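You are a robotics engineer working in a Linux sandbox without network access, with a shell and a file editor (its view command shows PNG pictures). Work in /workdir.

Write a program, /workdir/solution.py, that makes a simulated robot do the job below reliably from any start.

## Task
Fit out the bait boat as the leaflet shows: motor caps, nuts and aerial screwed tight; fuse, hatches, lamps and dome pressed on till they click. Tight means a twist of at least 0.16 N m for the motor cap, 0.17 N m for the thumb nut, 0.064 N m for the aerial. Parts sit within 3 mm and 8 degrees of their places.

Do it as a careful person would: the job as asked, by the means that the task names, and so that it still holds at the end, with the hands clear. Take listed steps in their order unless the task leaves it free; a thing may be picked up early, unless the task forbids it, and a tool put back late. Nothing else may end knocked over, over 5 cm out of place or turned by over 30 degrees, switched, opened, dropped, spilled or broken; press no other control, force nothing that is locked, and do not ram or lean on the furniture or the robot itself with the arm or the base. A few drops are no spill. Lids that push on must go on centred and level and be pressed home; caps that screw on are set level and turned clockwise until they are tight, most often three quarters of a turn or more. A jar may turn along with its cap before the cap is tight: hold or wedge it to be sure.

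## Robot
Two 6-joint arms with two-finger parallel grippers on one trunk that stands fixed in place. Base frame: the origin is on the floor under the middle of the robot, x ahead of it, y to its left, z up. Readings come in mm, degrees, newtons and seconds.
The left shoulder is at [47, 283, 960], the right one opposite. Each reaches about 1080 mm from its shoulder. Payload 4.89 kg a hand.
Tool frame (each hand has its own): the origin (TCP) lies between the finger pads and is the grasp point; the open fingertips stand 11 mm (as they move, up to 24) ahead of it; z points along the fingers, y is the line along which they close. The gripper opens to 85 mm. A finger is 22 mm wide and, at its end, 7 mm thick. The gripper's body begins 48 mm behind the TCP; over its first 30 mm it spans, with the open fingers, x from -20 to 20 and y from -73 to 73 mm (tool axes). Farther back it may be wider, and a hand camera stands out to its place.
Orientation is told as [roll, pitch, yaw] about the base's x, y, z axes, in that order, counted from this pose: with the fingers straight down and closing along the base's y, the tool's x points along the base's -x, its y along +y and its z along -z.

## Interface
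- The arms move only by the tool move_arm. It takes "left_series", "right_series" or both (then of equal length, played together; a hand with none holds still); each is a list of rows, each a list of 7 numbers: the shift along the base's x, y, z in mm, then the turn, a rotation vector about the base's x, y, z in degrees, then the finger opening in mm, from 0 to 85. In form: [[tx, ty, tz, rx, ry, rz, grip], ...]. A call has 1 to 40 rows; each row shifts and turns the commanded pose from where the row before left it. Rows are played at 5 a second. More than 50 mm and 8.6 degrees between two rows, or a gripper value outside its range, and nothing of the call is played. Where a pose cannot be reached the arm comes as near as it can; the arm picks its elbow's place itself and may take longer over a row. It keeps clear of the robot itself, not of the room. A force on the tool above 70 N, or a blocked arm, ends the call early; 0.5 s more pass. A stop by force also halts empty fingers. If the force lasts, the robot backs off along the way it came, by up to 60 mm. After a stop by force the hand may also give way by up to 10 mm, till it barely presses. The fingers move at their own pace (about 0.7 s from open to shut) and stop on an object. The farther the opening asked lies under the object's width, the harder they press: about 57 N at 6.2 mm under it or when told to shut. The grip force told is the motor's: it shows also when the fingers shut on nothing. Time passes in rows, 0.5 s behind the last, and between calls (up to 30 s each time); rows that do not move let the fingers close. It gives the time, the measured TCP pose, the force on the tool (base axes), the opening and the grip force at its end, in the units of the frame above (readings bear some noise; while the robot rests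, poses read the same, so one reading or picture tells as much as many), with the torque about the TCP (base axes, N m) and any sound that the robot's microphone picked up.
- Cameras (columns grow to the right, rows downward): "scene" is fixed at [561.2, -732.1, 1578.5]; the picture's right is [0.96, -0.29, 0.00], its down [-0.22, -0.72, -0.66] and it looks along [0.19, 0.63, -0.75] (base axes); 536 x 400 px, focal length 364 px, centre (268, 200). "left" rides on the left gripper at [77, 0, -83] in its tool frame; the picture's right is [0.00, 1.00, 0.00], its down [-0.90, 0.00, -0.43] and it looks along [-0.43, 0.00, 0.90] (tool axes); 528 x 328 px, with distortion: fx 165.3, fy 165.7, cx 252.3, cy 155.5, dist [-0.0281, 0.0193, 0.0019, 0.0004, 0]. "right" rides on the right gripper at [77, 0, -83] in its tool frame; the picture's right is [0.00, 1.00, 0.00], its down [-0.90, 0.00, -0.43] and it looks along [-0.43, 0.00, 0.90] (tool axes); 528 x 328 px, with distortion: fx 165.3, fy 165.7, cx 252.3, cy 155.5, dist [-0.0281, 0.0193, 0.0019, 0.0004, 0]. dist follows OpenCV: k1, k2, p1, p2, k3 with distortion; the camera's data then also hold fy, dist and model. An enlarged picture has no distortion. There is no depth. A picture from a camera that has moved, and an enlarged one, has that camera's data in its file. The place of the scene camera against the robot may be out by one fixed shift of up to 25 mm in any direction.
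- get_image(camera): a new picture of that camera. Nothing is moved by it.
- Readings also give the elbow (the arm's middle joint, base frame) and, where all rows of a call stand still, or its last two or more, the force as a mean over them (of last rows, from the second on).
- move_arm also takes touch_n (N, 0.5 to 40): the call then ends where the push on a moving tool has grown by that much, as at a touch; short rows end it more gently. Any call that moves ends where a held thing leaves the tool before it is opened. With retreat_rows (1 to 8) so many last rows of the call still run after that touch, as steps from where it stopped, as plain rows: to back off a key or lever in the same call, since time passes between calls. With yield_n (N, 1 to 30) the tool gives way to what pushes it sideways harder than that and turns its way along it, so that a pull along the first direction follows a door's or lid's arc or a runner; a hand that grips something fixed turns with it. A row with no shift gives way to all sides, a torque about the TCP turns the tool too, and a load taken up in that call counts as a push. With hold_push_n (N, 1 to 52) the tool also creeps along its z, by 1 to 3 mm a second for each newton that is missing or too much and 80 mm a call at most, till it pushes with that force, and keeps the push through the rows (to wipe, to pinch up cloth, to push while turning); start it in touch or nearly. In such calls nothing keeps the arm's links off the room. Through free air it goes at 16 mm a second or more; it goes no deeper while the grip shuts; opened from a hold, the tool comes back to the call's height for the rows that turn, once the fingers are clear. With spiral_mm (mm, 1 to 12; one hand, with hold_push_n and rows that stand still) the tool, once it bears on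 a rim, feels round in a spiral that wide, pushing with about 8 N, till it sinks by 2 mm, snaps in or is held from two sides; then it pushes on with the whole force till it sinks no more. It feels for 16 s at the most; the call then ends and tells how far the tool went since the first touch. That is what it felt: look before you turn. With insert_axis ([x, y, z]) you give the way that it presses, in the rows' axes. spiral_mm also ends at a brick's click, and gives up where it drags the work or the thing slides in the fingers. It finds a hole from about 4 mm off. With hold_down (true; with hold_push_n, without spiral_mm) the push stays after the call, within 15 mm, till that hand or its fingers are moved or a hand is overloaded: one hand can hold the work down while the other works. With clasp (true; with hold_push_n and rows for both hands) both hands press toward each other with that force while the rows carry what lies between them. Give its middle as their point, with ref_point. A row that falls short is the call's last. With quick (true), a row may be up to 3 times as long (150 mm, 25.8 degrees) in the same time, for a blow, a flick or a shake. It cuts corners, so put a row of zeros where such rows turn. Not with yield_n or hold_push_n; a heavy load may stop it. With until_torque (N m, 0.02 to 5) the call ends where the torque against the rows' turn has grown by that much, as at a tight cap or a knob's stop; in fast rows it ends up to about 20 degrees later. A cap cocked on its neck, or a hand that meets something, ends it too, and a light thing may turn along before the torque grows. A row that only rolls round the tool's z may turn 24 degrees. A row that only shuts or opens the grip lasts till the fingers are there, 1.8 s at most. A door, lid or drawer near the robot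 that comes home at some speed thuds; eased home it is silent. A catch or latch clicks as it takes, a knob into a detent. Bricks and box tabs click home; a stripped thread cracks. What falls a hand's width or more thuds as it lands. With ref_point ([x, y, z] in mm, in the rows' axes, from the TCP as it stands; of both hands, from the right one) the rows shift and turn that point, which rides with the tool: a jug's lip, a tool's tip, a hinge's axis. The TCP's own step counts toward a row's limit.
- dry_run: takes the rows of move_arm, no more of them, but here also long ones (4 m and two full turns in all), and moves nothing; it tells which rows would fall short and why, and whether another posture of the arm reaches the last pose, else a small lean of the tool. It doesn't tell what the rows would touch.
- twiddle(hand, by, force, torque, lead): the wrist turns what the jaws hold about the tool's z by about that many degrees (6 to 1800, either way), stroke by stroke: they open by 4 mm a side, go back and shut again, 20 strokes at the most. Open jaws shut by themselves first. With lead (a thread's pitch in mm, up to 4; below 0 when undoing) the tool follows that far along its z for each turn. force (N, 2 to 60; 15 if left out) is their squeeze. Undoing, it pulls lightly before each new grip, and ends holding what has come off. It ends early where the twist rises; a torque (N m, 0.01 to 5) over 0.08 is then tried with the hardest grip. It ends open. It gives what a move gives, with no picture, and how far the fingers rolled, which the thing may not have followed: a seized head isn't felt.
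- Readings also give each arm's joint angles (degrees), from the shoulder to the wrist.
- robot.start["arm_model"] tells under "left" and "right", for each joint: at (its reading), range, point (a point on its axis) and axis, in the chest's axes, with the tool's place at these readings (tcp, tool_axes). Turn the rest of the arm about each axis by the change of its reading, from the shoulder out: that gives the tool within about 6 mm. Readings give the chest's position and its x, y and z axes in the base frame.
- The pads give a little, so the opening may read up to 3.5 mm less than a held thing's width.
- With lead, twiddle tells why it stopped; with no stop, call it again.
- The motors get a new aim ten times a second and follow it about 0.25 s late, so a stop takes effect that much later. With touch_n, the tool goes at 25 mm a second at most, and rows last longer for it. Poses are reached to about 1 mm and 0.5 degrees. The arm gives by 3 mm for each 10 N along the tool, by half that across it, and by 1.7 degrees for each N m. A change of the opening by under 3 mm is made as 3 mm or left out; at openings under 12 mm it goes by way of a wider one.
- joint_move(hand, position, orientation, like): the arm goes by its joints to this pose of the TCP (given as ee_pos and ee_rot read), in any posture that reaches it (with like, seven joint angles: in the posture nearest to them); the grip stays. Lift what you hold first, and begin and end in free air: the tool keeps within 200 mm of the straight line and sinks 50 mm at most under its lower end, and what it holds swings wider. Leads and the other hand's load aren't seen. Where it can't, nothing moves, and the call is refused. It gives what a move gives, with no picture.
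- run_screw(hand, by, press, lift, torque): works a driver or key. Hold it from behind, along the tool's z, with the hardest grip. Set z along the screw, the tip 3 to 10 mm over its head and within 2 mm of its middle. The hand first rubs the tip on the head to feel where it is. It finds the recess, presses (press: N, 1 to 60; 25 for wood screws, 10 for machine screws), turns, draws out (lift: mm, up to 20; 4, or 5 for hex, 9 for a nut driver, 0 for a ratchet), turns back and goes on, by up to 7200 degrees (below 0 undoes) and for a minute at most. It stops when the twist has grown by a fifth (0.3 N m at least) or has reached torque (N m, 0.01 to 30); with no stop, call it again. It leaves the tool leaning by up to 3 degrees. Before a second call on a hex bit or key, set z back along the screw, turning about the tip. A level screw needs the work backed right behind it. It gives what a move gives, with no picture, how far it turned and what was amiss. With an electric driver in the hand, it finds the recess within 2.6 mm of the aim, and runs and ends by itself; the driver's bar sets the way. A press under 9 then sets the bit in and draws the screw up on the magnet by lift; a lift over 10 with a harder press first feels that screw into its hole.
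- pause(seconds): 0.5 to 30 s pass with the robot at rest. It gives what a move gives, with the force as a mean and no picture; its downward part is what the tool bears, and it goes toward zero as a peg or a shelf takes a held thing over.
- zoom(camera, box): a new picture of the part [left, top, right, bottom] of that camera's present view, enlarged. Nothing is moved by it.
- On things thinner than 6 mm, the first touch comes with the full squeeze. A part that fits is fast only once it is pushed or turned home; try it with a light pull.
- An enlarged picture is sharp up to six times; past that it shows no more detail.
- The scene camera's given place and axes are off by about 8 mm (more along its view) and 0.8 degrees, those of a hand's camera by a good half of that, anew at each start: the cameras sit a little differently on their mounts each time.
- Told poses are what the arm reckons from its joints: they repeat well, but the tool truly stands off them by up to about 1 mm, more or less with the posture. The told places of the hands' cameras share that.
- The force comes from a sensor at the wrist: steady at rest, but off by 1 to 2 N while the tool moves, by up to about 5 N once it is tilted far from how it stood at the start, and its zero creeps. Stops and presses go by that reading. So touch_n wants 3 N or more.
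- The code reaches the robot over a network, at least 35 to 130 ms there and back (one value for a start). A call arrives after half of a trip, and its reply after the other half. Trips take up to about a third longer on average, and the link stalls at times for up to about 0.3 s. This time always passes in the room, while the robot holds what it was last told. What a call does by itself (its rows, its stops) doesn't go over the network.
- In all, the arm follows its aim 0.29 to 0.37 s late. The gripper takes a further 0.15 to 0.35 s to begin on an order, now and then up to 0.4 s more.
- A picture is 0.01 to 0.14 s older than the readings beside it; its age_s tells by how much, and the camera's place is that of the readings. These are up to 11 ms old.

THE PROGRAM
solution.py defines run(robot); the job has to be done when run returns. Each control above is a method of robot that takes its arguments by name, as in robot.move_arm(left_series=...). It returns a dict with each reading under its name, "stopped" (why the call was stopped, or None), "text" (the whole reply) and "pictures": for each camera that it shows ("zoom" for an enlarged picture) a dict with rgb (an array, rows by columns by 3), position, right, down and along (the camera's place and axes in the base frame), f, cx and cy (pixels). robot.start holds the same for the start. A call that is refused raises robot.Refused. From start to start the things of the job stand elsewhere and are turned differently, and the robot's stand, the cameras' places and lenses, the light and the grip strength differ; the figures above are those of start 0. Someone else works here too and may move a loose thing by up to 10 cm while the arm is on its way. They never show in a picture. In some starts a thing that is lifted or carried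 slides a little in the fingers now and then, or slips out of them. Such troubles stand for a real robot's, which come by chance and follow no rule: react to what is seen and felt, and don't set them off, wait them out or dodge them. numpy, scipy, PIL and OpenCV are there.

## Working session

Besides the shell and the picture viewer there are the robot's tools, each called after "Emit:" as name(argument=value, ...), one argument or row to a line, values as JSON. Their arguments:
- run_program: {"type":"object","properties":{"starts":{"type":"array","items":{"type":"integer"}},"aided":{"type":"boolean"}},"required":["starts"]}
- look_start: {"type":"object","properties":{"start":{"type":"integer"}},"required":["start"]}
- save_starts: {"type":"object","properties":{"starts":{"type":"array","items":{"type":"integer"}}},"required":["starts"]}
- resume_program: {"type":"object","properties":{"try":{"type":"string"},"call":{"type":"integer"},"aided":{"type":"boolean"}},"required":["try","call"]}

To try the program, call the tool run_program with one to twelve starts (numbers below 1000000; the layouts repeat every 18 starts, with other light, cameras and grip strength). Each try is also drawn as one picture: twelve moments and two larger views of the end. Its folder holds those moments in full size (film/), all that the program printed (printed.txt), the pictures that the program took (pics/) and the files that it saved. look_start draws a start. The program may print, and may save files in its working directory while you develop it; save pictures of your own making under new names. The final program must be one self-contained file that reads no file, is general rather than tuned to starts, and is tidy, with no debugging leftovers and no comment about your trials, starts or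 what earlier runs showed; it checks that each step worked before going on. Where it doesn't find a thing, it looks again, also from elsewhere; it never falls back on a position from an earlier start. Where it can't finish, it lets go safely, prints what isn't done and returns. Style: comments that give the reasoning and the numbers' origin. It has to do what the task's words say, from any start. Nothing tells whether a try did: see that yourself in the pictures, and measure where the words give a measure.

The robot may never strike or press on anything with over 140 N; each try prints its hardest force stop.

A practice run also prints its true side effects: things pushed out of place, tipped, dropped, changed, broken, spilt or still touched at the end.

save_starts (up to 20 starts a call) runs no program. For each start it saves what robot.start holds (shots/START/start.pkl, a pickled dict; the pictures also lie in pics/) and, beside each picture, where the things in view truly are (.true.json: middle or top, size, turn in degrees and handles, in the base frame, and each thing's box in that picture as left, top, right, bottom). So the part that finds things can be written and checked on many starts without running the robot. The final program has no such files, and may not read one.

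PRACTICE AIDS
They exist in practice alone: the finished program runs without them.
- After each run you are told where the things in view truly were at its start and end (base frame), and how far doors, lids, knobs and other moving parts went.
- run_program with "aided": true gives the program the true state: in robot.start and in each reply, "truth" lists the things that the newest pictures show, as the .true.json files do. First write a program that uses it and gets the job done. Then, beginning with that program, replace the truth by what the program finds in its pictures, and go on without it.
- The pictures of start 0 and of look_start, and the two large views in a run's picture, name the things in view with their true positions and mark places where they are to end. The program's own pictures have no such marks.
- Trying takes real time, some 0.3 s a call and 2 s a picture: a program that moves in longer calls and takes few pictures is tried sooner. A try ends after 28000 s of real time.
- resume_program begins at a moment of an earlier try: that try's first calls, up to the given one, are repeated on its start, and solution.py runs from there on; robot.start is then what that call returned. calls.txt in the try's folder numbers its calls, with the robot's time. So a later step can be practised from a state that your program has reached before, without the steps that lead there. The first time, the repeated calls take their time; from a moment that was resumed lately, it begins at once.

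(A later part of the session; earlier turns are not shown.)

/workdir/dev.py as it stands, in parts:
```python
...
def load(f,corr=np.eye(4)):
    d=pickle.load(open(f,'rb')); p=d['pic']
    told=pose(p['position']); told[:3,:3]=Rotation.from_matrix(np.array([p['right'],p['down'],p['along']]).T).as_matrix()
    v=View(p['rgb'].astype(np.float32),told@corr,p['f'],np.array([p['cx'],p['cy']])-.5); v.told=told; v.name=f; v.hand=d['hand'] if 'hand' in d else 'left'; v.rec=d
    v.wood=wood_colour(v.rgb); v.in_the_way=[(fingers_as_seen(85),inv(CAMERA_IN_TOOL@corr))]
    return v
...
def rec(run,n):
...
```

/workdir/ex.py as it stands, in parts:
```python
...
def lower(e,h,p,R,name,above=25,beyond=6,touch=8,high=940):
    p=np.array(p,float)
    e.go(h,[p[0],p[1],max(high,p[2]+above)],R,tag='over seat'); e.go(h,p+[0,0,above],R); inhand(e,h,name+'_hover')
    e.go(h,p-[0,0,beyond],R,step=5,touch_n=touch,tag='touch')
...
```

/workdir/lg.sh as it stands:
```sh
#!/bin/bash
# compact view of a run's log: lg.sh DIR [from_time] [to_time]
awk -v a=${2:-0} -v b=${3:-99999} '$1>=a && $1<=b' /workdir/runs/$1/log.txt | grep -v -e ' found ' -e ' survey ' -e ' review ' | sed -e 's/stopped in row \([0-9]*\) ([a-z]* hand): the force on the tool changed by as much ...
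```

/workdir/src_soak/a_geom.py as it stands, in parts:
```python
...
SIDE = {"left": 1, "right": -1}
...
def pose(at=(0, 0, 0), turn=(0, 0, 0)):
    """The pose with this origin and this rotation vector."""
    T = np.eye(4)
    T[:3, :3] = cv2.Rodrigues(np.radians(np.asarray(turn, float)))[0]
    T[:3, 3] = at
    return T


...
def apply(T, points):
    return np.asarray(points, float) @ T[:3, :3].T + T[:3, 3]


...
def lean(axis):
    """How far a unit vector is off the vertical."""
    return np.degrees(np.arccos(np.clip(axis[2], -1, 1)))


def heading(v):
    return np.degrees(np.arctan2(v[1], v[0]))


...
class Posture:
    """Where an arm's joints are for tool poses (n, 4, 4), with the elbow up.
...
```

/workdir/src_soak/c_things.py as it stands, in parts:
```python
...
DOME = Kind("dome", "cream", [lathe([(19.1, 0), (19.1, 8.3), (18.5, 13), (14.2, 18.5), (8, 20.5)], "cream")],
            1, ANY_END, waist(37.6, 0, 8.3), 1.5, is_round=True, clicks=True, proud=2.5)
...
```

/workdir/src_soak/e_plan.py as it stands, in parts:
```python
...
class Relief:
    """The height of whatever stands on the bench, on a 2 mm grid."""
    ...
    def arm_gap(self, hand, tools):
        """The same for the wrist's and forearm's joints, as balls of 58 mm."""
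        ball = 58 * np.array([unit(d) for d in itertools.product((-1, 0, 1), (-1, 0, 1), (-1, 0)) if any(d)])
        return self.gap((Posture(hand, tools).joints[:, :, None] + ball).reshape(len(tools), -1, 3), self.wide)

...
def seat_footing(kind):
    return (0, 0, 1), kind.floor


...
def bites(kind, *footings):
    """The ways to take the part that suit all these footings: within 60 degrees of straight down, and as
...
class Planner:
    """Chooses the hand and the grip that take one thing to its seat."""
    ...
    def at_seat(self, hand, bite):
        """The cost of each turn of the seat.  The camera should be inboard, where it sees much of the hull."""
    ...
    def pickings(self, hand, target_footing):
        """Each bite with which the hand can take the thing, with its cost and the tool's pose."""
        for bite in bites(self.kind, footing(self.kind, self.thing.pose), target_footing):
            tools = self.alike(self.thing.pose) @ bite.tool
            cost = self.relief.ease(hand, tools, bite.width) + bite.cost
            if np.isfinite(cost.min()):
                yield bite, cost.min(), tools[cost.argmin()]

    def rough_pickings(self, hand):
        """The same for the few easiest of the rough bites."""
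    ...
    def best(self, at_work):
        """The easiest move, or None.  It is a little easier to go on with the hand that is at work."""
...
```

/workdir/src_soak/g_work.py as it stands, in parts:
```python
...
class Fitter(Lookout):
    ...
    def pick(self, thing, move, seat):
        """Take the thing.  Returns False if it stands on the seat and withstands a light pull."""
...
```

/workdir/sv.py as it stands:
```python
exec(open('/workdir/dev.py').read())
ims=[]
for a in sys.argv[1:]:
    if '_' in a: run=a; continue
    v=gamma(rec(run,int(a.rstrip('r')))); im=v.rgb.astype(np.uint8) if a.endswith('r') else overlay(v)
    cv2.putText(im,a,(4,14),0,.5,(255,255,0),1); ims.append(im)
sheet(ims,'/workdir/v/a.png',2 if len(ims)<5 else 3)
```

```bash
cd /workdir; W=230 ./lg.sh 016_start17 1200 1480 | cut -c1-230; sed -n 484,492p runs/016_start17/log.txt | cut -c1-700
```

```text
1201.0 load [0.1 -1.61 -0.39 -0.05 -0.11 -0.04] 0.97 [v082][v083]
1201.0 hull [764.93 -24.73 832.01] [0.09 1.04 0.12 -0.09 -0.18 0.06] 0.86 
1205.7 touched [0.57 0.3 0.8 ] [-0.04 -0.19 0.26] entry 9.7 [0.4 0.9 3.3] True 
1207.7 pushed 16 [754.5 150.6 859.3] [-3.5 1.6 15.3] None 
1209.7 eased [753.8 150.8 860.3] [1.9 0.5 2.9] 
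1214.5 hull [764.77 -24.61 831.67] [-0.12 -0.16 -0.21 -0.08 -0.02 -0. ] 0.83 [v084]
1214.5 on seat white lamp [-0.03 0.01 -0.54] [-0.63 -1.03 0. ] 0.98 
1226.1 touch down right [0.29 -0.16 -0.39] 8 [0.7 0.2 2.5] 
1228.1 heard: snap 
1228.1 pushed 20 [765.7 143.3 883.6] [-1.4 -2.2 20.4] None 
1230.1 eased [765.5 143. 884. ] [1.3 0.1 1.7] 
1231.1 MOVE green lamp right cost 10.6 to seat lean 45 45 [681.48 -329.13 750.64] 
1235.9 seen [681.68 -329.1 750.64] [0.17 -0.31 -0. ] -1.4 [v085]
1246.6 came down [-0.05 -0.07 0.07] 45.3 [-0.1 0.7 1.2] None 
1248.8 gripped 20.9 for 21.3 [0.2 0.7 1.3] 
1254.3 load [0.2 -0.98 0.04 -0.02 0.14 -0.01] 0.91 [v086][v087]
1254.3 hull [764.76 -24.69 831.8 ] [0.09 -0.01 -0.09 -0.07 -0.02 -0.01] 0.87 
1258.9 touched [0.52 -0.11 1.17] [-0.35 -0.43 -0.27] entry 9.7 [-0.5 -0.1 3.8] True 
1260.9 pushed 16 [684.5 -107.6 860.4] [-2.7 3. 15.9] None 
1262.9 eased [684.3 -107.4 861.1] [-0.2 0. 1.9] 
1267.6 hull [764.88 -24.67 831.75] [-0.03 0.12 -0.14 -0.03 -0.07 -0.07] 0.87 [v088]
1267.6 on seat green lamp [0.34 -0.53 -0.18] [-0.68 -0.1 0. ] 0.98 
1277.5 touch down right [-0. -0.11 -0.45] 0 [0.7 -0.2 2.7] 
1279.5 heard: snap 
1279.5 pushed 20 [688.9 -123.1 883.7] [-0.7 -0.3 18.7] None 
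1281.5 eased [688.5 -123.2 884.1] [0.6 -0.1 2.2] 
1282.5 MOVE red lamp right cost 10.7 to seat lean 45 45 [868.22 -439.34 750.64] 
1286.0 seen [868.85 -439. 750.64] [0.06 0.99 -0. ] 3.6 [v089]
1296.7 TROUBLE red lamp the fingers met something on their way down 
1299.3 MOVE red lamp right cost 11.0 to seat lean 45 45 [868.85 -439. 750.64] 
1305.8 seen [868.03 -438.62 750.64] [-0.94 0.5 -0. ] 0.7 [v090]
1314.4 TROUBLE red lamp the fingers met something on their way down 
1316.8 MOVE red lamp right cost 14.7 to seat lean 45 45 [868.03 -438.62 750.64] 
1323.7 seen [868.77 -439.34 750.64] [0.74 -0.72 -0. ] -0.0 [v091]
1334.5 TROUBLE red lamp the fingers met something on their way down 
1337.1 MOVE red lamp right cost 15.0 to seat lean 45 45 [868.77 -439.34 750.64] 
1343.6 seen [868.32 -438.44 750.64] [-0.5 0.96 -0. ] 0.3 [v092]
1352.2 TROUBLE red lamp the fingers met something on their way down 
1354.3 MOVE red lamp right cost 14.0 to bench lean 0 0 [868.32 -438.44 750.64] 
1364.0 seen [868.66 -439.05 750.64] [0.42 -0.68 -0. ] -0.4 [v093]
1373.5 came down [-0.1 -0.21 -0.51] 45.3 [1.3 0.3 0.9] None 
1375.1 gripped 22.0 for 21.3 [1.3 0.2 0.9] 
1378.6 load [-0.55 -0.81 0.08 0. -0.34 0. ] 0.82 [v094][v095]
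1381.9 set down [0.23 0.28 -0.23] TOUCH 
1384.5 MOVE red lamp right cost 10.7 to seat lean 45 45 [914.88 -269.67 750.64] 
1386.4 seen [916.84 -269.99 750.64] [1.78 -0.32 -0. ] 0.7 [v096]
1397.3 came down [0.38 -0.41 -0.33] 45.3 [0.9 0. 0.9] None 
1399.0 gripped 21.3 for 21.3 [1.2 0.1 1.8] 
1406.6 load [0.95 -0.5 0.94 -0.02 0.05 -0.02] 0.89 [v097][v098]
1406.6 hull [763.68 -24.47 831.78] [-0.18 -1.21 -0.11 -0.17 0.02 0.09] 0.89 
1411.3 heard: snap 
1411.3 touched [0.1 -0.16 -0.09] [0.23 -0.2 0. ] entry 9.7 [2.1 0.2 -1.2] True 
1413.2 eased [831.4 -143. 860. ] [0.8 0.4 3.4] 
1415.8 MOVE aerial right cost 5.1 to seat lean 15 15 [665.84 -520.69 816.39] 
1423.8 seen [667.64 -518.66 816.39] [1.81 2.03 -0. ] 0.0 [v099]
1431.2 came down [-0.13 -0.3 -0.06] 31.8 [1.8 0.3 1.1] None 
1432.7 gripped 8.4 for 7.8 [1.8 0.3 1.2] 
1438.6 load [-0.42 0. -0.12 -0.31 -0.21 0.08] 0.82 [v100][v101]
1438.6 hull [765. -25.14 832.14] [0.65 1.34 0.26 -0.19 -0.05 0.14] 0.95 
1443.4 touched [0.52 0.93 1.05] [0.15 -0.39 -0.2 ] entry 9.6 [2.2 1. 2.3] True 
1448.0 hull [764.42 -24.96 831.73] [-0.17 -0.58 -0.15 -0.04 -0.09 -0.11] 0.96 [v102]
1448.0 on seat aerial [0.16 -0.06 -0.6 ] [0.47 -0.13 0. ] 0.91 
1448.0 screw grip left 165 5.6 89.0 
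1458.3 hull [765.34 -24.74 832.25] [-0.23 0.91 0.37 0.07 -0.02 0.2 ] 0.87 [v103]
1465.8 came down [0.32 -0.56 -0.35] 31.8 [-0.3 -0.5 0.5] None 
1471.6 stroke 165 8.4 [-1.58 -0.06 -0.55] [-0.1 0. -0.1] [-7.4 -0.3 2. ] 0.01 [0.13 0.14 0.01] ['hardest press of base, trunk or arm so far: 75 N', 'stops so far: 3'] 
1479.6 stroke 330 8.4 [0.16 0.17 -0.65] [-0.1 0. 2.3] [-0.4 0.2 0.2] -0.02 [0.02 -0.06 0.02] ['hardest press of base, trunk or arm so far: 75 N', 'stops so far: 3'] 
1471.6 stroke 165 8.4 [-1.58 -0.06 -0.55] [-0.1  0.  -0.1] [-7.4 -0.3  2. ] 0.01 [0.13 0.14 0.01] ['hardest press of base, trunk or arm so far: 75 N', 'stops so far: 3']
1479.6 stroke 330 8.4 [ 0.16  0.17 -0.65] [-0.1  0.   2.3] [-0.4  0.2  0.2] -0.02 [ 0.02 -0.06  0.02] ['hardest press of base, trunk or arm so far: 75 N', 'stops so far: 3']
1487.8 stroke 495 8.4 [ 0.3   0.25 -0.45] [-0.6 -0.4  1.9] [-0.4 -0.2  3.4] -0.01 [ 0.09 -0.05  0.01] ['hardest press of base, trunk or arm so far: 75 N', 'stops so far: 3']
1495.0 stroke 660 8.4 [ 0.34  0.37 -0.45] [ 0.4 -0.1  2.6] [-0.1 -0.9  0.1] 0.0 [ 0.14 -0.08  0.01] ['hardest press of base, trunk or arm so far: 75 N', 'stops so far: 3']
1502.4 stroke 825 8.4 [ 0.35  0.36 -0.55] [-0.4 -0.4  2.8] [0.7 0.1 0.1] 0.0 [0.01 0.05 0.01] ['hardest press of base, trunk or arm so far: 75 N', 'stops so far: 3']
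1509.1 stroke 990 8.4 [ 0.38  0.35 -0.65] [-3.8  1.5  2. ] [-0.1  0.2  0.3] 0.02 [ 0.06 -0.08  0.01] ['hardest press of base, trunk or arm so far: 75 N', 'stops so far: 3']
1515.4 stroke 1074 8.4 [ 0.29  0.13 -0.35] [0.1 0.  1.9] [0.7 0.4 1.4] -0.01 [-0.05 -0.03 -0.04] ['hardest press of base, trunk or arm so far: 75 N', 'stops so far: 3', 'stopped in row 6 (left hand): the torque grew by the amount asked; the commanded pose is now the measured one']
1530.8 twiddle [841.7 142.2 907.8] [-0.1 -1.1  0.2] [0.12 0.02 0.  ] ['hardest press of base, trunk or arm so far: 75 N', 'stops so far: 3', 'fingers rolled: 0.0', 'strokes: 2', 'stopped: the twist at the wrist rose to the torque asked for']
1533.7 MOVE dome left cost 2.2 to seat lean 0 0 [937.84 284.74 750.14]
```

```bash
cd /workdir; python3 sv.py 016_start17 89 90 91 92 93 9; cat > t40.py <<'E'
from dev import *
for n in (89,90,91,92,93):
    v=rec('016_start17',n)
    print(n,v.tool[:3,3],v.tool[:3,2],v.tool[:3,0])
v=rec('016_start17',89)
for t in v.bench.things: print(t.kind.name,t.middle, heading(t.pose[:3,0]).round(), t.seat is not None)
print(v.d['truth'])
E
python3 t40.py
```

```text
89 [ 895.3 -416.8  857.7] [ 0.08  0.06 -1.  ] [-0.77 -0.64 -0.1 ]
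90 [ 859.3 -447.1  835.6] [ 0.52  0.48 -0.71] [0.51 0.48 0.71]
91 [ 893.4 -412.9  858.5] [ 0.06  0.07 -1.  ] [-0.72 -0.69 -0.09]
92 [ 859.1 -450.3  836.2] [ 0.51  0.49 -0.71] [0.51 0.49 0.71]
93 [ 870.3 -436.3  834.7] [-0. -0. -1.] [-0.72 -0.7   0.  ]
hull [764.44 -42.92 805.27] -91.0 False
leaflet [1134.76  -10.49  870.89] -1.0 False
handle [764.91 -24.61 881.25] -91.0 True
battery hatch [691.91 -22.96 844.29] 89.0 True
battery hatch [837.87 -26.34 844.21] -91.0 True
hopper [764.88 -24.68 825.8 ] -91.0 True
battery [837.86 -26.37 825.76] -91.0 True
battery [691.9  -22.99 825.84] 89.0 True
block [ 665.91 -495.73  747.89] 90.0 False
aerial [ 665.84 -520.69  816.39] 90.0 False
bow hatch [ 761.07 -189.61  844.96] 89.0 True
motor cap [833.42  83.79 846.37] 59.0 True
motor cap [701.46  86.85 846.45] -76.0 True
dome [937.84 284.74 750.14] 0.0 False
motor [833.41  83.77 828.62] 59.0 True
motor [701.44  86.83 828.7 ] -76.0 True
receiver [ 761.36 -176.72  835.95] 89.0 True
fuse [ 760.62 -208.61  837.34] -91.0 True
green lamp [ 688.59 -122.91  845.82] -76.0 True
red lamp [ 868.22 -439.34  750.64] 44.0 False
thumb nut [767.26  77.34 856.82] -76.0 True
thumb nut [ 762.54 -126.61  857.09] -76.0 True
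white lamp [768.78 143.3  845.43] -31.0 True
[{'name': 'drive motor', 'centre': [832.0, 83.0, 829.0], 'size': [28.0, 28.0, 55.0], 'yaw': -43.0, 'tilt': 0, 'foot_top_z': [802.0, 857.0]}, {'name': 'battery pack', 'centre': [692.0, -24.0, 826.0], 'size': [85.0, 34.0, 52.0], 'yaw': 89.0, 'tilt': 0, 'foot_top_z': [800.0, 852.0]}, {'name': 'drive motor', 'centre': [701.0, 87.0, 829.0], 'size': [28.0, 28.0, 55.0], 'yaw': -168.0, 'tilt': 0, 'foot_top_z': [802.0, 857.0]}, {'name': 'battery pack', 'centre': [837.0, -27.0, 826.0], 'size': [85.0, 34.0, 52.0], 'yaw': 89.0, 'tilt': 0, 'foot_top_z': [800.0, 852.0]}, {'name': 'receiver', 'centre': [761.0, -176.0, 836.0], 'size': [26.0, 34.0, 32.0], 'yaw': 89.0, 'tilt': 0, 'foot_top_z': [820.0, 852.0]}, {'name': 'bait hopper', 'centre': [765.0, -24.0, 826.0], 'size': [96.0, 52.0, 56.0], 'yaw': 89.0, 'tilt': 0, 'foot_top_z': [798.0, 854.0]}, {'name': 'carry handle', 'centre': [765.0, -24.0, 881.0], 'size': [228.0, 24.0, 75.0], 'yaw': 89.0, 'tilt': 0, 'foot_top_z': [844.0, 919.0]}, {'name': 'motor cap', 'centre': [833.0, 84.0, 847.0], 'size': [46.0, 46.0, 29.0], 'yaw': 87.0, 'tilt': 0, 'foot_top_z': [832.0, 861.0]}, {'name': 'battery hatch', 'centre': [837.0, -26.0, 845.0], 'size': [106.0, 54.0, 25.0], 'yaw': 89.0, 'tilt': 0, 'foot_top_z': [832.0, 857.0]}, {'name': 'thumb nut', 'centre': [767.0, 77.0, 857.0], 'size': [25.0, 25.0, 11.0], 'yaw': 80.0, 'tilt': 0, 'foot_top_z': [852.0, 863.0]}, {'name': 'motor cap', 'centre': [701.0, 87.0, 847.0], 'size': [46.0, 46.0, 29.0], 'yaw': -96.0, 'tilt': 0, 'foot_top_z': [832.0, 861.0]}, {'name': 'battery hatch', 'centre': [691.0, -23.0, 845.0], 'size': [106.0, 54.0, 25.0], 'yaw': 89.0, 'tilt': 0, 'foot_top_z': [832.0, 857.0]}, {'name': 'thumb nut', 'centre': [762.0, -127.0, 857.0], 'size': [25.0, 25.0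, 11.0], 'yaw': -139.0, 'tilt': 0, 'foot_top_z': [852.0, 863.0]}, {'name': 'fuse', 'centre': [761.0, -209.0, 836.0], 'size': [9.0, 29.0, 32.0], 'yaw': 89.0, 'tilt': 0, 'foot_top_z': [820.0, 852.0]}, {'name': 'bow hatch', 'centre': [761.0, -190.0, 845.0], 'size': [72.0, 56.0, 26.0], 'yaw': -92.0, 'tilt': 0, 'foot_top_z': [832.0, 858.0]}, {'name': 'red lamp', 'centre': [869.0, -439.0, 751.0], 'size': [22.0, 22.0, 29.0], 'yaw': -136.0, 'tilt': 93, 'foot_top_z': [739.0, 762.0]}]
```

View /workdir/v/a.png

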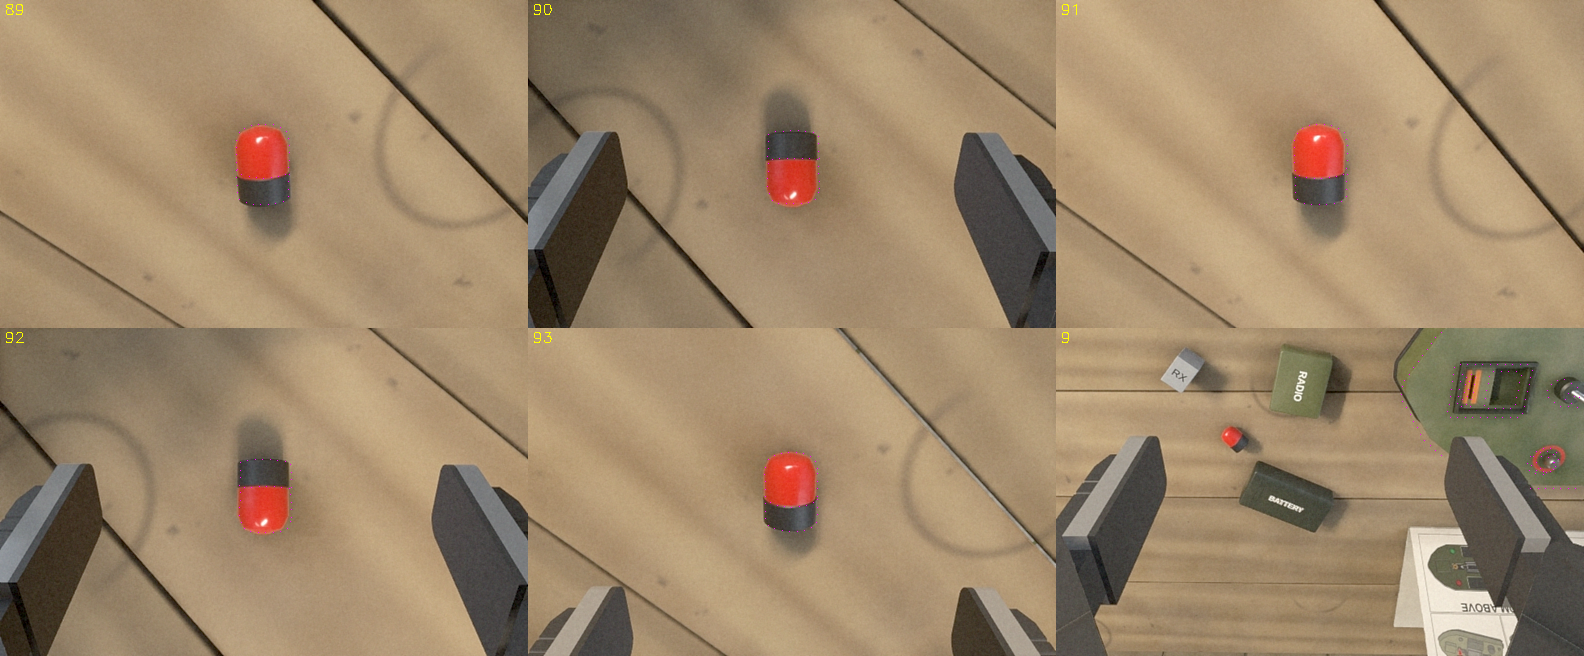

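View /workdir/runs/016_start17/film/10_1375s.png

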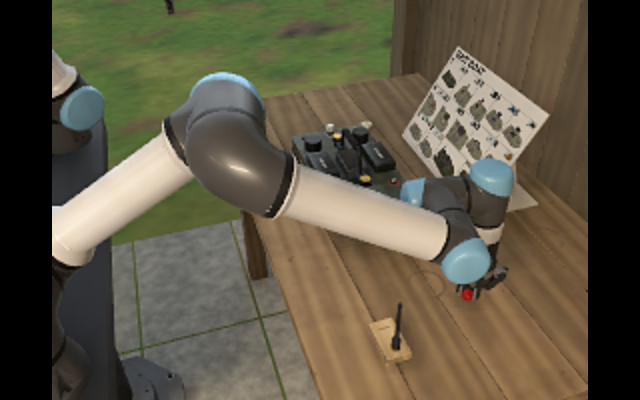

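```bash
cd /workdir; cat > t40.py <<'E'
from dev import *
v=rec('016_start17',89); B=v.bench
lampT=[t for t in B.things if t.kind.name=='red lamp'][0]
aer=[t for t in B.things if t.kind.name=='aerial'][0]
top=apply(aer.pose,aer.kind.top); print('aerial top',top)
m=Planner(B,lampT,pose((100,74,0))).best('right')
print(m.cost,m.pick[:3,3],m.pick[:3,2])
P=Posture('right',m.pick[None]); print(P.joints[0])
print(np.linalg.norm(P.joints[0]-top,axis=1))
print(Relief(B,but=lampT).arm_gap('right',m.pick[None]))
E
python3 t40.py; W=230 ./lg.sh 016_start15 1290 1600 | cut -c1-200 | tail -50
```

```text
aerial top [ 665.84 -520.69  876.89]
10.693534264451074 [ 857.51 -448.21  766.73] [ 0.54  0.45 -0.71]
[[ 725.65 -557.28  937.85]
 [ 642.28 -521.95  896.13]
 [ 616.02 -583.92  896.13]
 [ 590.27 -644.69  896.13]
 [ 507.41 -609.58  896.13]]
[ 92.92  30.44  82.76 146.48 182.68]
[72.93]
1293.0 stroke 165 8.6 [-0.1 0.14 -0.02] [-0.1 -0.2 3.8] [-2.8 1.6 3.4] 0.04 [0.06 0.08 0.06] [] 
1300.1 stroke 330 8.6 [0.48 -0.02 -0.52] [-0.3 -0.6 2.4] [1.1 0.2 1. ] 0.04 [0.01 0.16 0.05] [] 
1307.3 stroke 495 8.6 [0.27 -0.04 -0.52] [0.4 -0.3 2. ] [0.9 -0.5 0.2] 0.05 [0.08 0.17 0.04] [] 
1314.3 stroke 660 8.6 [-0.52 -0.09 -0.52] [0.5 -0.3 2.2] [-1.8 1.3 1.3] 0.04 [0.23 0.3 0.06] [] 
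1321.3 stroke 825 8.6 [0.56 -0.12 -0.32] [0.4 -1.3 2.6] [1.7 -0.1 1.4] 0.06 [0.11 0.21 0.05] [] 
1328.5 stroke 990 8.6 [0.49 -0.01 -0.42] [0.7 -1.1 0.2] [1.8 -0.5 0.4] 0.05 [0.08 0.33 0.05] [] 
1334.7 stroke 1062 8.6 [0.11 -0.66 -0.82] [1.1 -0.8 1.1] [0.5 -1.5 0.8] 0.03 [0.19 0.18 0. ] ['stopped in row 5 (left hand): the torque grew by the amount asked; the commanded pose is now the measured
1349.7 twiddle [789.6 192.4 907.8] [1.4 -1.5 -0.1] [0.22 0.22 0.04] ['fingers rolled: 9.0', 'strokes: 2', 'stopped: the twist at the wrist rose to the torque asked for'] 
1363.4 TROUBLE dome no grip reaches it [v099]
1378.3 TROUBLE dome no grip reaches it [v100]
1392.2 TROUBLE dome no grip reaches it [v101]
1411.6 TROUBLE dome no grip reaches it [v102]
1426.0 TROUBLE dome no grip reaches it [v103]
1441.2 TROUBLE dome no grip reaches it [v104]
1456.0 TROUBLE dome no grip reaches it [v105]
1469.8 TROUBLE dome no grip reaches it [v106]
1489.0 TROUBLE dome no grip reaches it [v107]
1503.6 TROUBLE dome no grip reaches it [v108]
1518.7 TROUBLE dome no grip reaches it [v109]
1533.1 TROUBLE dome no grip reaches it [v110]
```

```bash
cd /workdir; python3 sv.py 016_start15 99 100 101 102 5 10; cat > t40.py <<'E'
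from dev import *
v=rec('016_start15',101); B=v.bench
for t in B.things: print(t.kind.name,t.middle, heading(t.pose[:3,0]).round(), t.pose[2,:3], t.seat is not None)
print([t for t in v.d['truth'] if 'dome' in t['name']])
d=[t for t in B.things if t.kind.name=='dome'][0]
P=Planner(B,d,pose((-165,-74,0)))
for h in SIDE:
    print(h,'pickings',[(round(c,1),round(lean(-t[:3,2]))) for b,c,t in P.pickings(h,seat_footing(DOME))])
    print(h,'seat',[(round(lean(-b.tool[:3,2])),round(P.at_seat(h,b).min(),1)) for b in bites(DOME,seat_footing(DOME))])
    print(h,'rough',[(round(c,1),round(lean(-t[:3,2]))) for b,c,t in P.rough_pickings(h)])
E
python3 t40.py
```

```text
hull [714.16   6.55 806.18] -90.0 [ 0. -0.  1.] False
leaflet [1098.16    9.01  871.19] 2.0 [0. 0. 1.] False
handle [714.27  24.81 882.17] 90.0 [-0.  0.  1.] True
battery hatch [787.26  24.43 845.15] 90.0 [-0.  0.  1.] True
battery hatch [641.26  25.15 845.19] -90.0 [ 0. -0.  1.] True
hopper [714.26  24.78 826.72] -90.0 [ 0. -0.  1.] True
battery [641.26  25.14 826.74] -90.0 [ 0. -0.  1.] True
battery [787.25  24.42 826.7 ] 90.0 [-0.  0.  1.] True
block [ 598.83 -315.43  748.19] 114.0 [-0.  0.  1.] False
aerial [789.09 192.45 893.05] -135.0 [0. 0. 1.] True
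bow hatch [ 713.45 -140.21  845.76] -90.0 [ 0. -0.  1.] True
motor cap [780.8  134.47 847.39] 60.0 [-0. -0.  1.] True
motor cap [648.8  135.11 847.43] -75.0 [ 0. -0.  1.] True
dome [856.25  24.31 750.44] 0.0 [-0. -0.  1.] False
motor [780.79 134.46 829.63] -120.0 [0. 0. 1.] True
motor [648.79 135.1  829.67] -75.0 [ 0. -0.  1.] True
receiver [ 713.51 -127.31  836.75] -90.0 [ 0. -0.  1.] True
fuse [ 713.36 -159.21  838.12] -90.0 [ 0. -0.  1.] True
white lamp [715.08 192.79 846.47] -30.0 [ 0. -0.  1.] True
green lamp [639.77 -74.85 846.64] -75.0 [ 0. -0.  1.] True
red lamp [787.77 -75.57 846.6 ] 75.0 [-0.  0.  1.] True
thumb nut [714.76 126.8  857.81] -75.0 [ 0. -0.  1.] True
thumb nut [713.77 -77.2  857.93] -75.0 [ 0. -0.  1.] True
[]
left pickings []
left seat [(60, np.float64(8.7)), (60, np.float64(8.5)), (45, np.float64(5.7)), (45, np.float64(5.4)), (30, np.float64(2.7)), (30, np.float64(3.0)), (15, np.float64(1.2)), (15, np.float64(1.3)), (0, np.float64(0.4)), (0, np.float64(0.4)), (15, np.float64(1.3)), (15, np.float64(1.2)), (30, np.float64(3.0)), (30, np.float64(2.7)), (45, np.float64(5.4)), (45, np.float64(5.7)), (60, np.float64(8.5)), (60, np.float64(8.7))]
left rough []
right pickings []
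right seat [(60, np.float64(inf)), (60, np.float64(inf)), (45, np.float64(5.7)), (45, np.float64(5.4)), (30, np.float64(2.7)), (30, np.float64(3.0)), (15, np.float64(1.1)), (15, np.float64(1.3)), (0, np.float64(0.3)), (0, np.float64(0.3)), (15, np.float64(1.3)), (15, np.float64(1.1)), (30, np.float64(3.0)), (30, np.float64(2.7)), (45, np.float64(5.4)), (45, np.float64(5.7)), (60, np.float64(inf)), (60, np.float64(inf))]
right rough []
```

View /workdir/v/a.png

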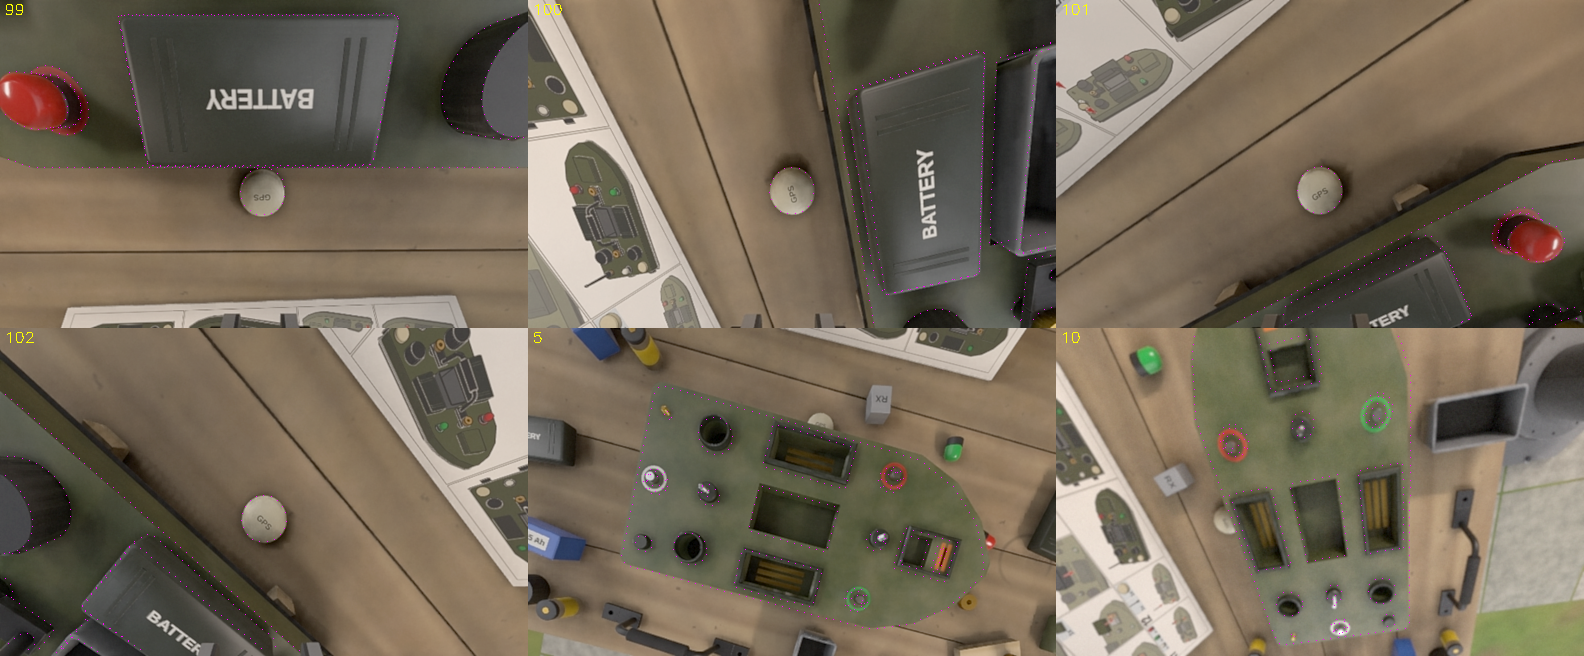

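```bash
cd /workdir; cat t34.py; cat mklay.py; cat mock.py | head -120; python3 - <<'E'
import json,glob
for f in sorted(glob.glob('/workdir/shots/15/pics/*.true.json')):
    d=json.load(open(f)); d=d if isinstance(d,list) else d.get('things',d)
    print(f,[ (t['name'],t.get('centre')) for t in d if 'dome' in t['name'].lower() or 'gps' in t['name'].lower()])
E
```

```text
"""planner soak: t34.py VARIANTS [layouts]"""
import os; os.environ['OMP_NUM_THREADS']='1'; os.environ['OPENBLAS_NUM_THREADS']='1'
exec(open('/workdir/dev.py').read())
import time,multiprocessing as mp
cv2.setNumThreads(1)
L=pickle.load(open('layouts.pkl','rb'))
tl=lambda T:int(round(lean(-T[:3,2])))
def one(a):
    st,seed=a; rng=np.random.default_rng(seed*100+st)
    B=Bench(L[st][0][1]@pose((*rng.normal(0,2,2),0),(0,0,rng.normal(0,.8)))); B.things+=[Thing(KINDS[n],T.copy()) for n,T in L[st][1:]]
    B.search([],False); out=[]; work='left'; bad=False
    for kind,at in STEPS:
        if not B.loose(kind): continue
        txt=kind.name+':'
        if seed and kind is not AERIAL and rng.random()<.5:
            t=B.loose(kind)[0]; R=Relief(B,t)
            for _ in range(100):
                a=rng.uniform(0,6.28); d=rng.uniform(40,100)*np.array([np.cos(a),np.sin(a),0]); T=nudged(t.pose,t.middle,np.r_[d,0,0,rng.uniform(-20,20)])
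                P=apply(T,kind.skin); P[:,2]=B.level
                if R.gap(P,R.wide)>-1 and P[:,0].min()>440 and P[:,0].max()<1020 and np.abs(P[:,1]).max()<640: t.pose=T; txt+='*'; break
        for k in range(4):
            ms=[(Planner(B,t,pose(at)).best(work),t) for t in B.loose(kind)]; ms=[m for m in ms if m[0]]
            if not ms:
                t=B.loose(kind)[0]; txt+=f'NONE{t.middle[:2].round()}'; bad=True; break
            m,t=min(ms,key=lambda m:m[0].cost); work=m.hand
            txt+='~'*int(m.bite.cost>=5)+f'{m.hand[0]}{tl(m.pick)}/{tl(m.target@m.bite.tool)}({m.cost:.0f})'; t.pose=m.target
            if m.to_seat: break
            txt+='>'
        else: bad=True; txt+='LOOP'
        t.seat=pose(at); t.pose=B.hull.pose@t.seat
        if kind.tight:
            g=screw_grip(B,t,work); work=g[1]
            if not np.isfinite(g[0]) or g[4]<75: txt+=f' SCREW{g[4]}/{g[0]:.0f}'; bad=True
        if kind.clicks and not np.isfinite(min(pressing_pose(B,h,apply(t.pose,kind.top)+kind.proud*UP)[0] for h in SIDE)): txt+=' NOPRESS'; bad=True
        if 'N' in txt or 'O' in txt or 'S' in txt or (not seed and ('>' in txt or m.cost>(13 if 'lamp' in txt or 'fuse' in txt else 4))): out.append(txt)
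    return f'{st}/{seed} '+' '.join(out) if out else None
if __name__=='__main__':
    jobs=[(st,s) for s in range(*eval(sys.argv[1])) for st in ([int(a) for a in sys.argv[2:]] or sorted(L))]
    for r in mp.Pool(os.cpu_count()).imap(one,jobs):
        if r: print(r,flush=True)
exec(open('/workdir/dev.py').read())
import json
L={k%18:v for k,v in pickle.load(open('found10.pkl','rb')).items()}
for run in sorted(glob.glob('runs/01[2-9]_start*')+glob.glob('runs/02*_start*')):
    for n in range(14,30):
        f=f'{run}/v{n:03d}.pkl'
        if not os.path.exists(f): break
        d=pickle.load(open(f,'rb'))
        if len(d['things'])>=23 and not any(t[2] is not None or t[3] for t in d['things']):
            L[int(run.split('start')[1])%18]=[(t[0],t[1]) for t in d['things']]; break
pickle.dump(L,open('layouts.pkl','wb')); print({k:len(v) for k,v in sorted(L.items())})
"""Crude offline stand-in for the robot: only to shake out code errors.  python3 mock.py START [slip=N] [move=N]"""
import sys,os,pickle,runpy,time
import numpy as np
os.makedirs('/workdir/mockrun',exist_ok=True); os.chdir('/workdir/mockrun')
for f in os.listdir('.'): os.remove(f)
exec(open('/workdir/solution.py').read())
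opts=dict(a.split('=') for a in sys.argv[2:])
K={k.name:k for k in KIT+[HULL,LEAFLET]}
found=pickle.load(open('/workdir/layouts.pkl','rb'))[int(sys.argv[1])]
WOOD=np.array([np.log(110.),.2,-.25])
def rgb_of(name,k):
    m=np.array(COLOURS[name or 'grey'][0][0])+WOOD; m[0]+=(-.18,.15,0)[k%3]*(name!='wood')
    g=m[0]-(m[1]+m[2])/3; return tuple(np.clip(np.exp([g+m[1],g,g+m[2]])-10,0,255))
class Mock:
    class Refused(Exception): pass
    def __init__(s):
        s.things=[Thing(K[n],T.copy()) for n,T in found]; s.hull=s.things[0].pose; s.level=s.hull[2,3]-92
        s.T={h:pose((550,200*d,1060))@FINGERS_DOWN for h,d in SIDE.items()}; s.w={h:85. for h in SIDE}; s.load={h:None for h in SIDE}; s.t=0; s.n=0; s.picks=0; s.looks=0
        s.start=s.reply()
    def reply(s,stopped=None,text=''):
        r=dict(time=s.t,stopped=stopped,text=text,pictures={})
        for h in SIDE:
            r.update({h+'_ee_pos':s.T[h][:3,3].round(1).tolist(),h+'_ee_rot':Rotation.from_matrix((s.T[h]@inv(FINGERS_DOWN))[:3,:3]).as_euler('xyz',degrees=True).tolist(),h+'_grip_width':s.w[h],h+'_force':[0,0,0],h+'_torque':[0,0,0],h+'_grasp_force':0})
        return r
    def home(s,t):
        for k,at in STEPS:
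            p=apply(s.hull,at)
            if k is t.kind and np.linalg.norm(p[:2]-t.pose[:2,3])<4 and t.pose[2,2]>.98: return p[2]
    def sunk(s,t,proud=1):
        z=s.home(t)
        return z+t.kind.proud*proud-t.pose[2,3] if z is not None else s.level-apply(t.pose,t.kind.points)[:,2].min()
    def between(s,h):
        for t in s.things[2:]:
            p=apply(inv(s.T[h])@t.pose,t.kind.skin); q=p[(abs(p[:,0])<11)&(p[:,2]<fingertip(s.w[h]/2))&(p[:,2]>-15)&(abs(p[:,1])<s.w[h]/2+1)]
            if len(q): return t,np.ptp(q[:,1])
    def move_arm(s,left_series=None,right_series=None,**o):
        h='left' if left_series else 'right'; rows=left_series or right_series; assert 0<len(rows)<=40; stopped=None; text=''; s.t+=.5
        import json; json.dumps([rows,o])
        for r in rows:
            assert np.linalg.norm(r[:3])<=50 and np.linalg.norm(r[3:6])<=(24 if np.linalg.norm(r[:3])<1e-6 else 8.6) and 0<=r[6]<=85,r
            T=pose(turn=r[3:6])@s.T[h]; T[:3,3]=s.T[h][:3,3]+r[:3]; s.T[h]=T; s.t+=.2
            if not Posture(h,T[None]).spare[0]>0: print('OUT OF REACH',T[:3,3])
            if s.load[h] and r[6]>s.w[h]:
                t=s.load[h][0]; t.pose=shifted(t.pose,(min(s.sunk(t),0) if s.sunk(t,0)<0 else s.sunk(t,0))*UP); s.load[h]=None
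            if not s.load[h]:
                b=s.between(h) if r[6]<s.w[h] else None
                if b and b[1]>r[6]: s.load[h]=(b[0],inv(T)@b[0].pose); s.w[h]=b[1]; s.picks+=1
                else: s.w[h]=r[6]
            if not s.load[h] and s.w[h]==0:
                tip=apply(T,(0,0,25)); under=[t for t in s.things[2:] if np.linalg.norm(t.middle[:2]-tip[:2])<8]
                top=max([apply(t.pose,t.kind.points)[:,2].max() for t in under]+[s.hull[2,3]])
                if 'touch_n' in o and tip[2]<top: s.T[h]=shifted(T,(top-tip[2])*UP); stopped='touch'; break
                if o.get('hold_push_n',0)>30 and under: t=under[-1]; t.pose=shifted(t.pose,s.sunk(t,0)*UP); text='heard: snap'
            if s.load[h]:
                t,held=s.load[h]; t.pose=T@held
                if 'touch_n' in o and s.sunk(t)>0: s.T[h]=shifted(T,s.sunk(t)*UP); t.pose=s.T[h]@held; stopped='touch'; break
                if 'until_torque' in o:
                    t.pose=shifted(t.pose,-t.kind.lead*np.linalg.norm(r[3:6])/360*UP); s.load[h]=(t,inv(T)@t.pose)
                    if s.sunk(t,0)>0: stopped='torque'; break
                if o.get('hold_push_n',0)>20 and s.home(t): s.T[h]=shifted(T,s.sunk(t,0)*UP); t.pose=s.T[h]@held; text='heard: snap'
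                if str(s.picks) in opts.get('slip','').split(',') and t.pose[2,3]>s.level+35:
                    s.load[h]=None; s.w[h]=0; t.pose=t.kind.resting(t.kind.rests[1],t.middle+(6,4,0),s.level,40); stopped='the held thing left the tool'; break
        return s.reply(stopped,text)
    def pause(s,seconds): return s.reply()
    def twiddle(s,hand,by,**o):
        b=s.between(hand); s.t+=8
        if not b: return s.reply('the grip shut on nothing')
        t=b[0]; d=s.sunk(t,0); t.pose=shifted(t.pose,max(d,-2)*UP); s.w[hand]=b[1]+8
        return s.reply('the twist at the wrist rose to the torque asked for' if d>-2 else None)
    def zoom(s,camera,box):
        s.looks+=1
        if str(s.looks) in opts.get('move','').split(','):
            t=min([t for t in s.things[2:] if s.home(t) is None and t.middle[2]<s.level+50],key=lambda t:np.linalg.norm(t.middle-s.T[camera][:3,3])); t.pose=shifted(t.pose,(25,-20,0)); print('moved',t.kind.name)
        x0,y0,x1,y1=box; assert 0<=x0<x1<=528 and 0<=y0<y1<=328,box
        k=min(528/(x1-x0),328/(y1-y0)); C=s.T[camera]@CAMERA_IN_TOOL; c=(CENTRE-[x0,y0])*k
        img=np.zeros((656,1056,3),np.float32); img[:]=rgb_of('wood',0); v=View(img,C@pose((1,-2,3),(.3,.2,-.3)),165*k*2,(c-.5)*2+.5)
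        items=[(apply(t.pose,so.points)[:,2].max(),so,t.pose,rgb_of(so.colour or {'leaflet':'white'}.get(t.kind.name),n)) for t in s.things for n,so in enumerate(t.kind.solids)]
        items+=[(2000,so,s.T[camera],(20+10*n,)*3) for n,so in enumerate(fingers_as_seen(round(s.w[camera],1))[::-1])]
        for _,so,T,col in sorted(items,key=first): paint(v,[so],T,img,[tuple(map(float,col))])
        img=cv2.GaussianBlur(cv2.resize(img,(528,328),interpolation=cv2.INTER_AREA),(0,0),.7)
        return dict(time=s.t,text='',pictures=dict(zoom=dict(rgb=img.astype(np.uint8),position=C[:3,3],right=C[:3,0],down=C[:3,1],along=C[:3,2],f=165*k,cx=c[0],cy=c[1])))
t0=time.time(); m=Mock(); run(m); print('sim',round(m.t),'real',round(time.time()-t0),'pictures',m.looks)
/workdir/shots/15/pics/000_left.true.json []
/workdir/shots/15/pics/000_right.true.json []
/workdir/shots/15/pics/000_scene.true.json []
```

```bash
cd /workdir; python3 mklay.py; python3 - <<'E'
import pickle,numpy as np
L=pickle.load(open('/workdir/layouts.pkl','rb'))
for k in sorted(L):
    H=L[k][0][1][:3,3]
    print(k,H.round(), [(n,(T[:2,3]-H[:2]).round().astype(int).tolist()) for n,T in L[k][1:] if abs(T[1,3]-H[1])<230 and T[0,3]>H[0]])
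E
ls runs | grep -i "start0$\|start18$\|start36\|start9$\|start27"; timeout 560 python3 t34.py 0,1
```

```text
{1: 23, 2: 23, 3: 23, 4: 23, 5: 23, 6: 23, 7: 23, 8: 23, 9: 22, 10: 23, 11: 23, 12: 21, 13: 23, 14: 23, 15: 23, 16: 23, 17: 23}
1 [715. -26. 833.] [('leaflet', [257, 14]), ('dome', [159, 12])]
2 [716. -25. 833.] [('leaflet', [250, -92]), ('battery', [176, 193]), ('bow hatch', [163, -193]), ('dome', [200, -21])]
3 [766.  25. 832.] [('leaflet', [284, -58]), ('battery', [254, 206]), ('dome', [206, -16]), ('motor', [183, 43])]
4 [766. 125. 833.] [('leaflet', [232, -36]), ('motor', [141, 135]), ('receiver', [161, -169])]
5 [715. -26. 833.] [('leaflet', [277, -56]), ('dome', [154, -32]), ('fuse', [168, -163])]
6 [666.  26. 833.] [('leaflet', [267, -85]), ('battery hatch', [165, 126])]
7 [714. -27. 832.] [('leaflet', [262, -86]), ('battery hatch', [187, 204]), ('fuse', [142, -143]), ('red lamp', [183, -92])]
8 [765. -26. 833.] [('leaflet', [212, -31]), ('receiver', [149, -98]), ('white lamp', [224, 166])]
9 [715.  76. 833.] [('leaflet', [278, -104]), ('battery hatch', [186, 88]), ('dome', [208, 218]), ('fuse', [170, -219]), ('red lamp', [174, -163])]
10 [815.  76. 832.] [('leaflet', [262, -74]), ('battery', [169, 190]), ('receiver', [180, -132])]
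11 [666. -74. 835.] [('leaflet', [253, -115]), ('battery hatch', [171, 138]), ('red lamp', [190, -195])]
12 [715.  26. 832.] [('leaflet', [281, -110]), ('battery hatch', [185, -110]), ('dome', [200, 156])]
13 [666.  24. 834.] [('leaflet', [237, 33])]
14 [716. -76. 833.] [('leaflet', [282, 28])]
15 [715.  24. 832.] [('leaflet', [263, -19]), ('dome', [142, 0]), ('receiver', [188, -70]), ('green lamp', [176, -189])]
16 [765.  25. 833.] [('leaflet', [248, -115]), ('battery hatch', [289, 226])]
17 [765. -25. 832.] [('leaflet', [250, 17]), ('motor', [155, 196])]
007_start18
010_start27
1/0 fuse:r0/0(16)>r45/45(13) red lamp:~r0/0(22)>r45/45(11) aerial:r15/15(4) dome:~r0/0(14)>r0/0(2)
2/0 thumb nut:r15/15(5) white lamp:r15/15(16)>l45/45(11) aerial:r15/15(4) dome:r15/15(4)
3/0 fuse:r30/60(14) white lamp:r0/0(14)>r45/45(11) green lamp:~r0/0(22)>r45/45(11) aerial:l15/15(4) dome:l30/30(8)
4/0 fuse:r30/60(14) aerial:l15/15(5) dome:l15/15(4)
5/0 fuse:r30/60(15) red lamp:r0/0(14)>r45/45(11) aerial:r15/15(4) dome:r15/15(6)
6/0 battery hatch:~l20/20(24)>l0/0(0) fuse:r30/60(14) white lamp:r0/0(14)>l45/45(11) aerial:r15/15(4)
7/0 fuse:r0/0(16)>r45/45(13) red lamp:r0/0(15)>r45/45(11) aerial:r15/15(4)
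8/0 fuse:l0/0(16)>l45/45(13) thumb nut:~r10/10(15)>r0/0(2) white lamp:~l10/10(26)>l45/45(11) red lamp:r0/0(14)>r45/45(11) aerial:r15/15(5)
9/0 fuse:r0/0(16)>r45/45(13) white lamp:r30/60(13) red lamp:r0/0(15)>r45/45(11) aerial:l15/15(4)
10/0 fuse:r45/45(13) receiver:~r20/20(16)>r0/0(0) white lamp:r30/60(13) green lamp:~r20/20(24)>r45/45(11) aerial:l15/15(4)
11/0 battery hatch:~l10/10(13)>l0/0(0) hopper:r45/45(12) green lamp:r0/0(14)>r45/45(11) red lamp:r0/0(14)>r45/45(11)
12/0 red lamp:r0/0(14)>r45/45(11)
13/0 fuse:r0/0(16)>r45/45(13) aerial:r15/15(4)
14/0 fuse:r30/60(14) green lamp:r0/0(14)>r45/45(11) red lamp:r0/0(14)>r45/45(11)
15/0 fuse:r45/45(13) green lamp:r0/0(14)>r45/45(11) aerial:r15/15(5) dome:~l10/10(16)>l0/0(2)
16/0 battery hatch:l30/30(5) fuse:r30/60(15) aerial:l15/15(5)
17/0 fuse:~r0/0(22)>r45/45(13) hopper:r30/30(11) aerial:r15/15(5)
```

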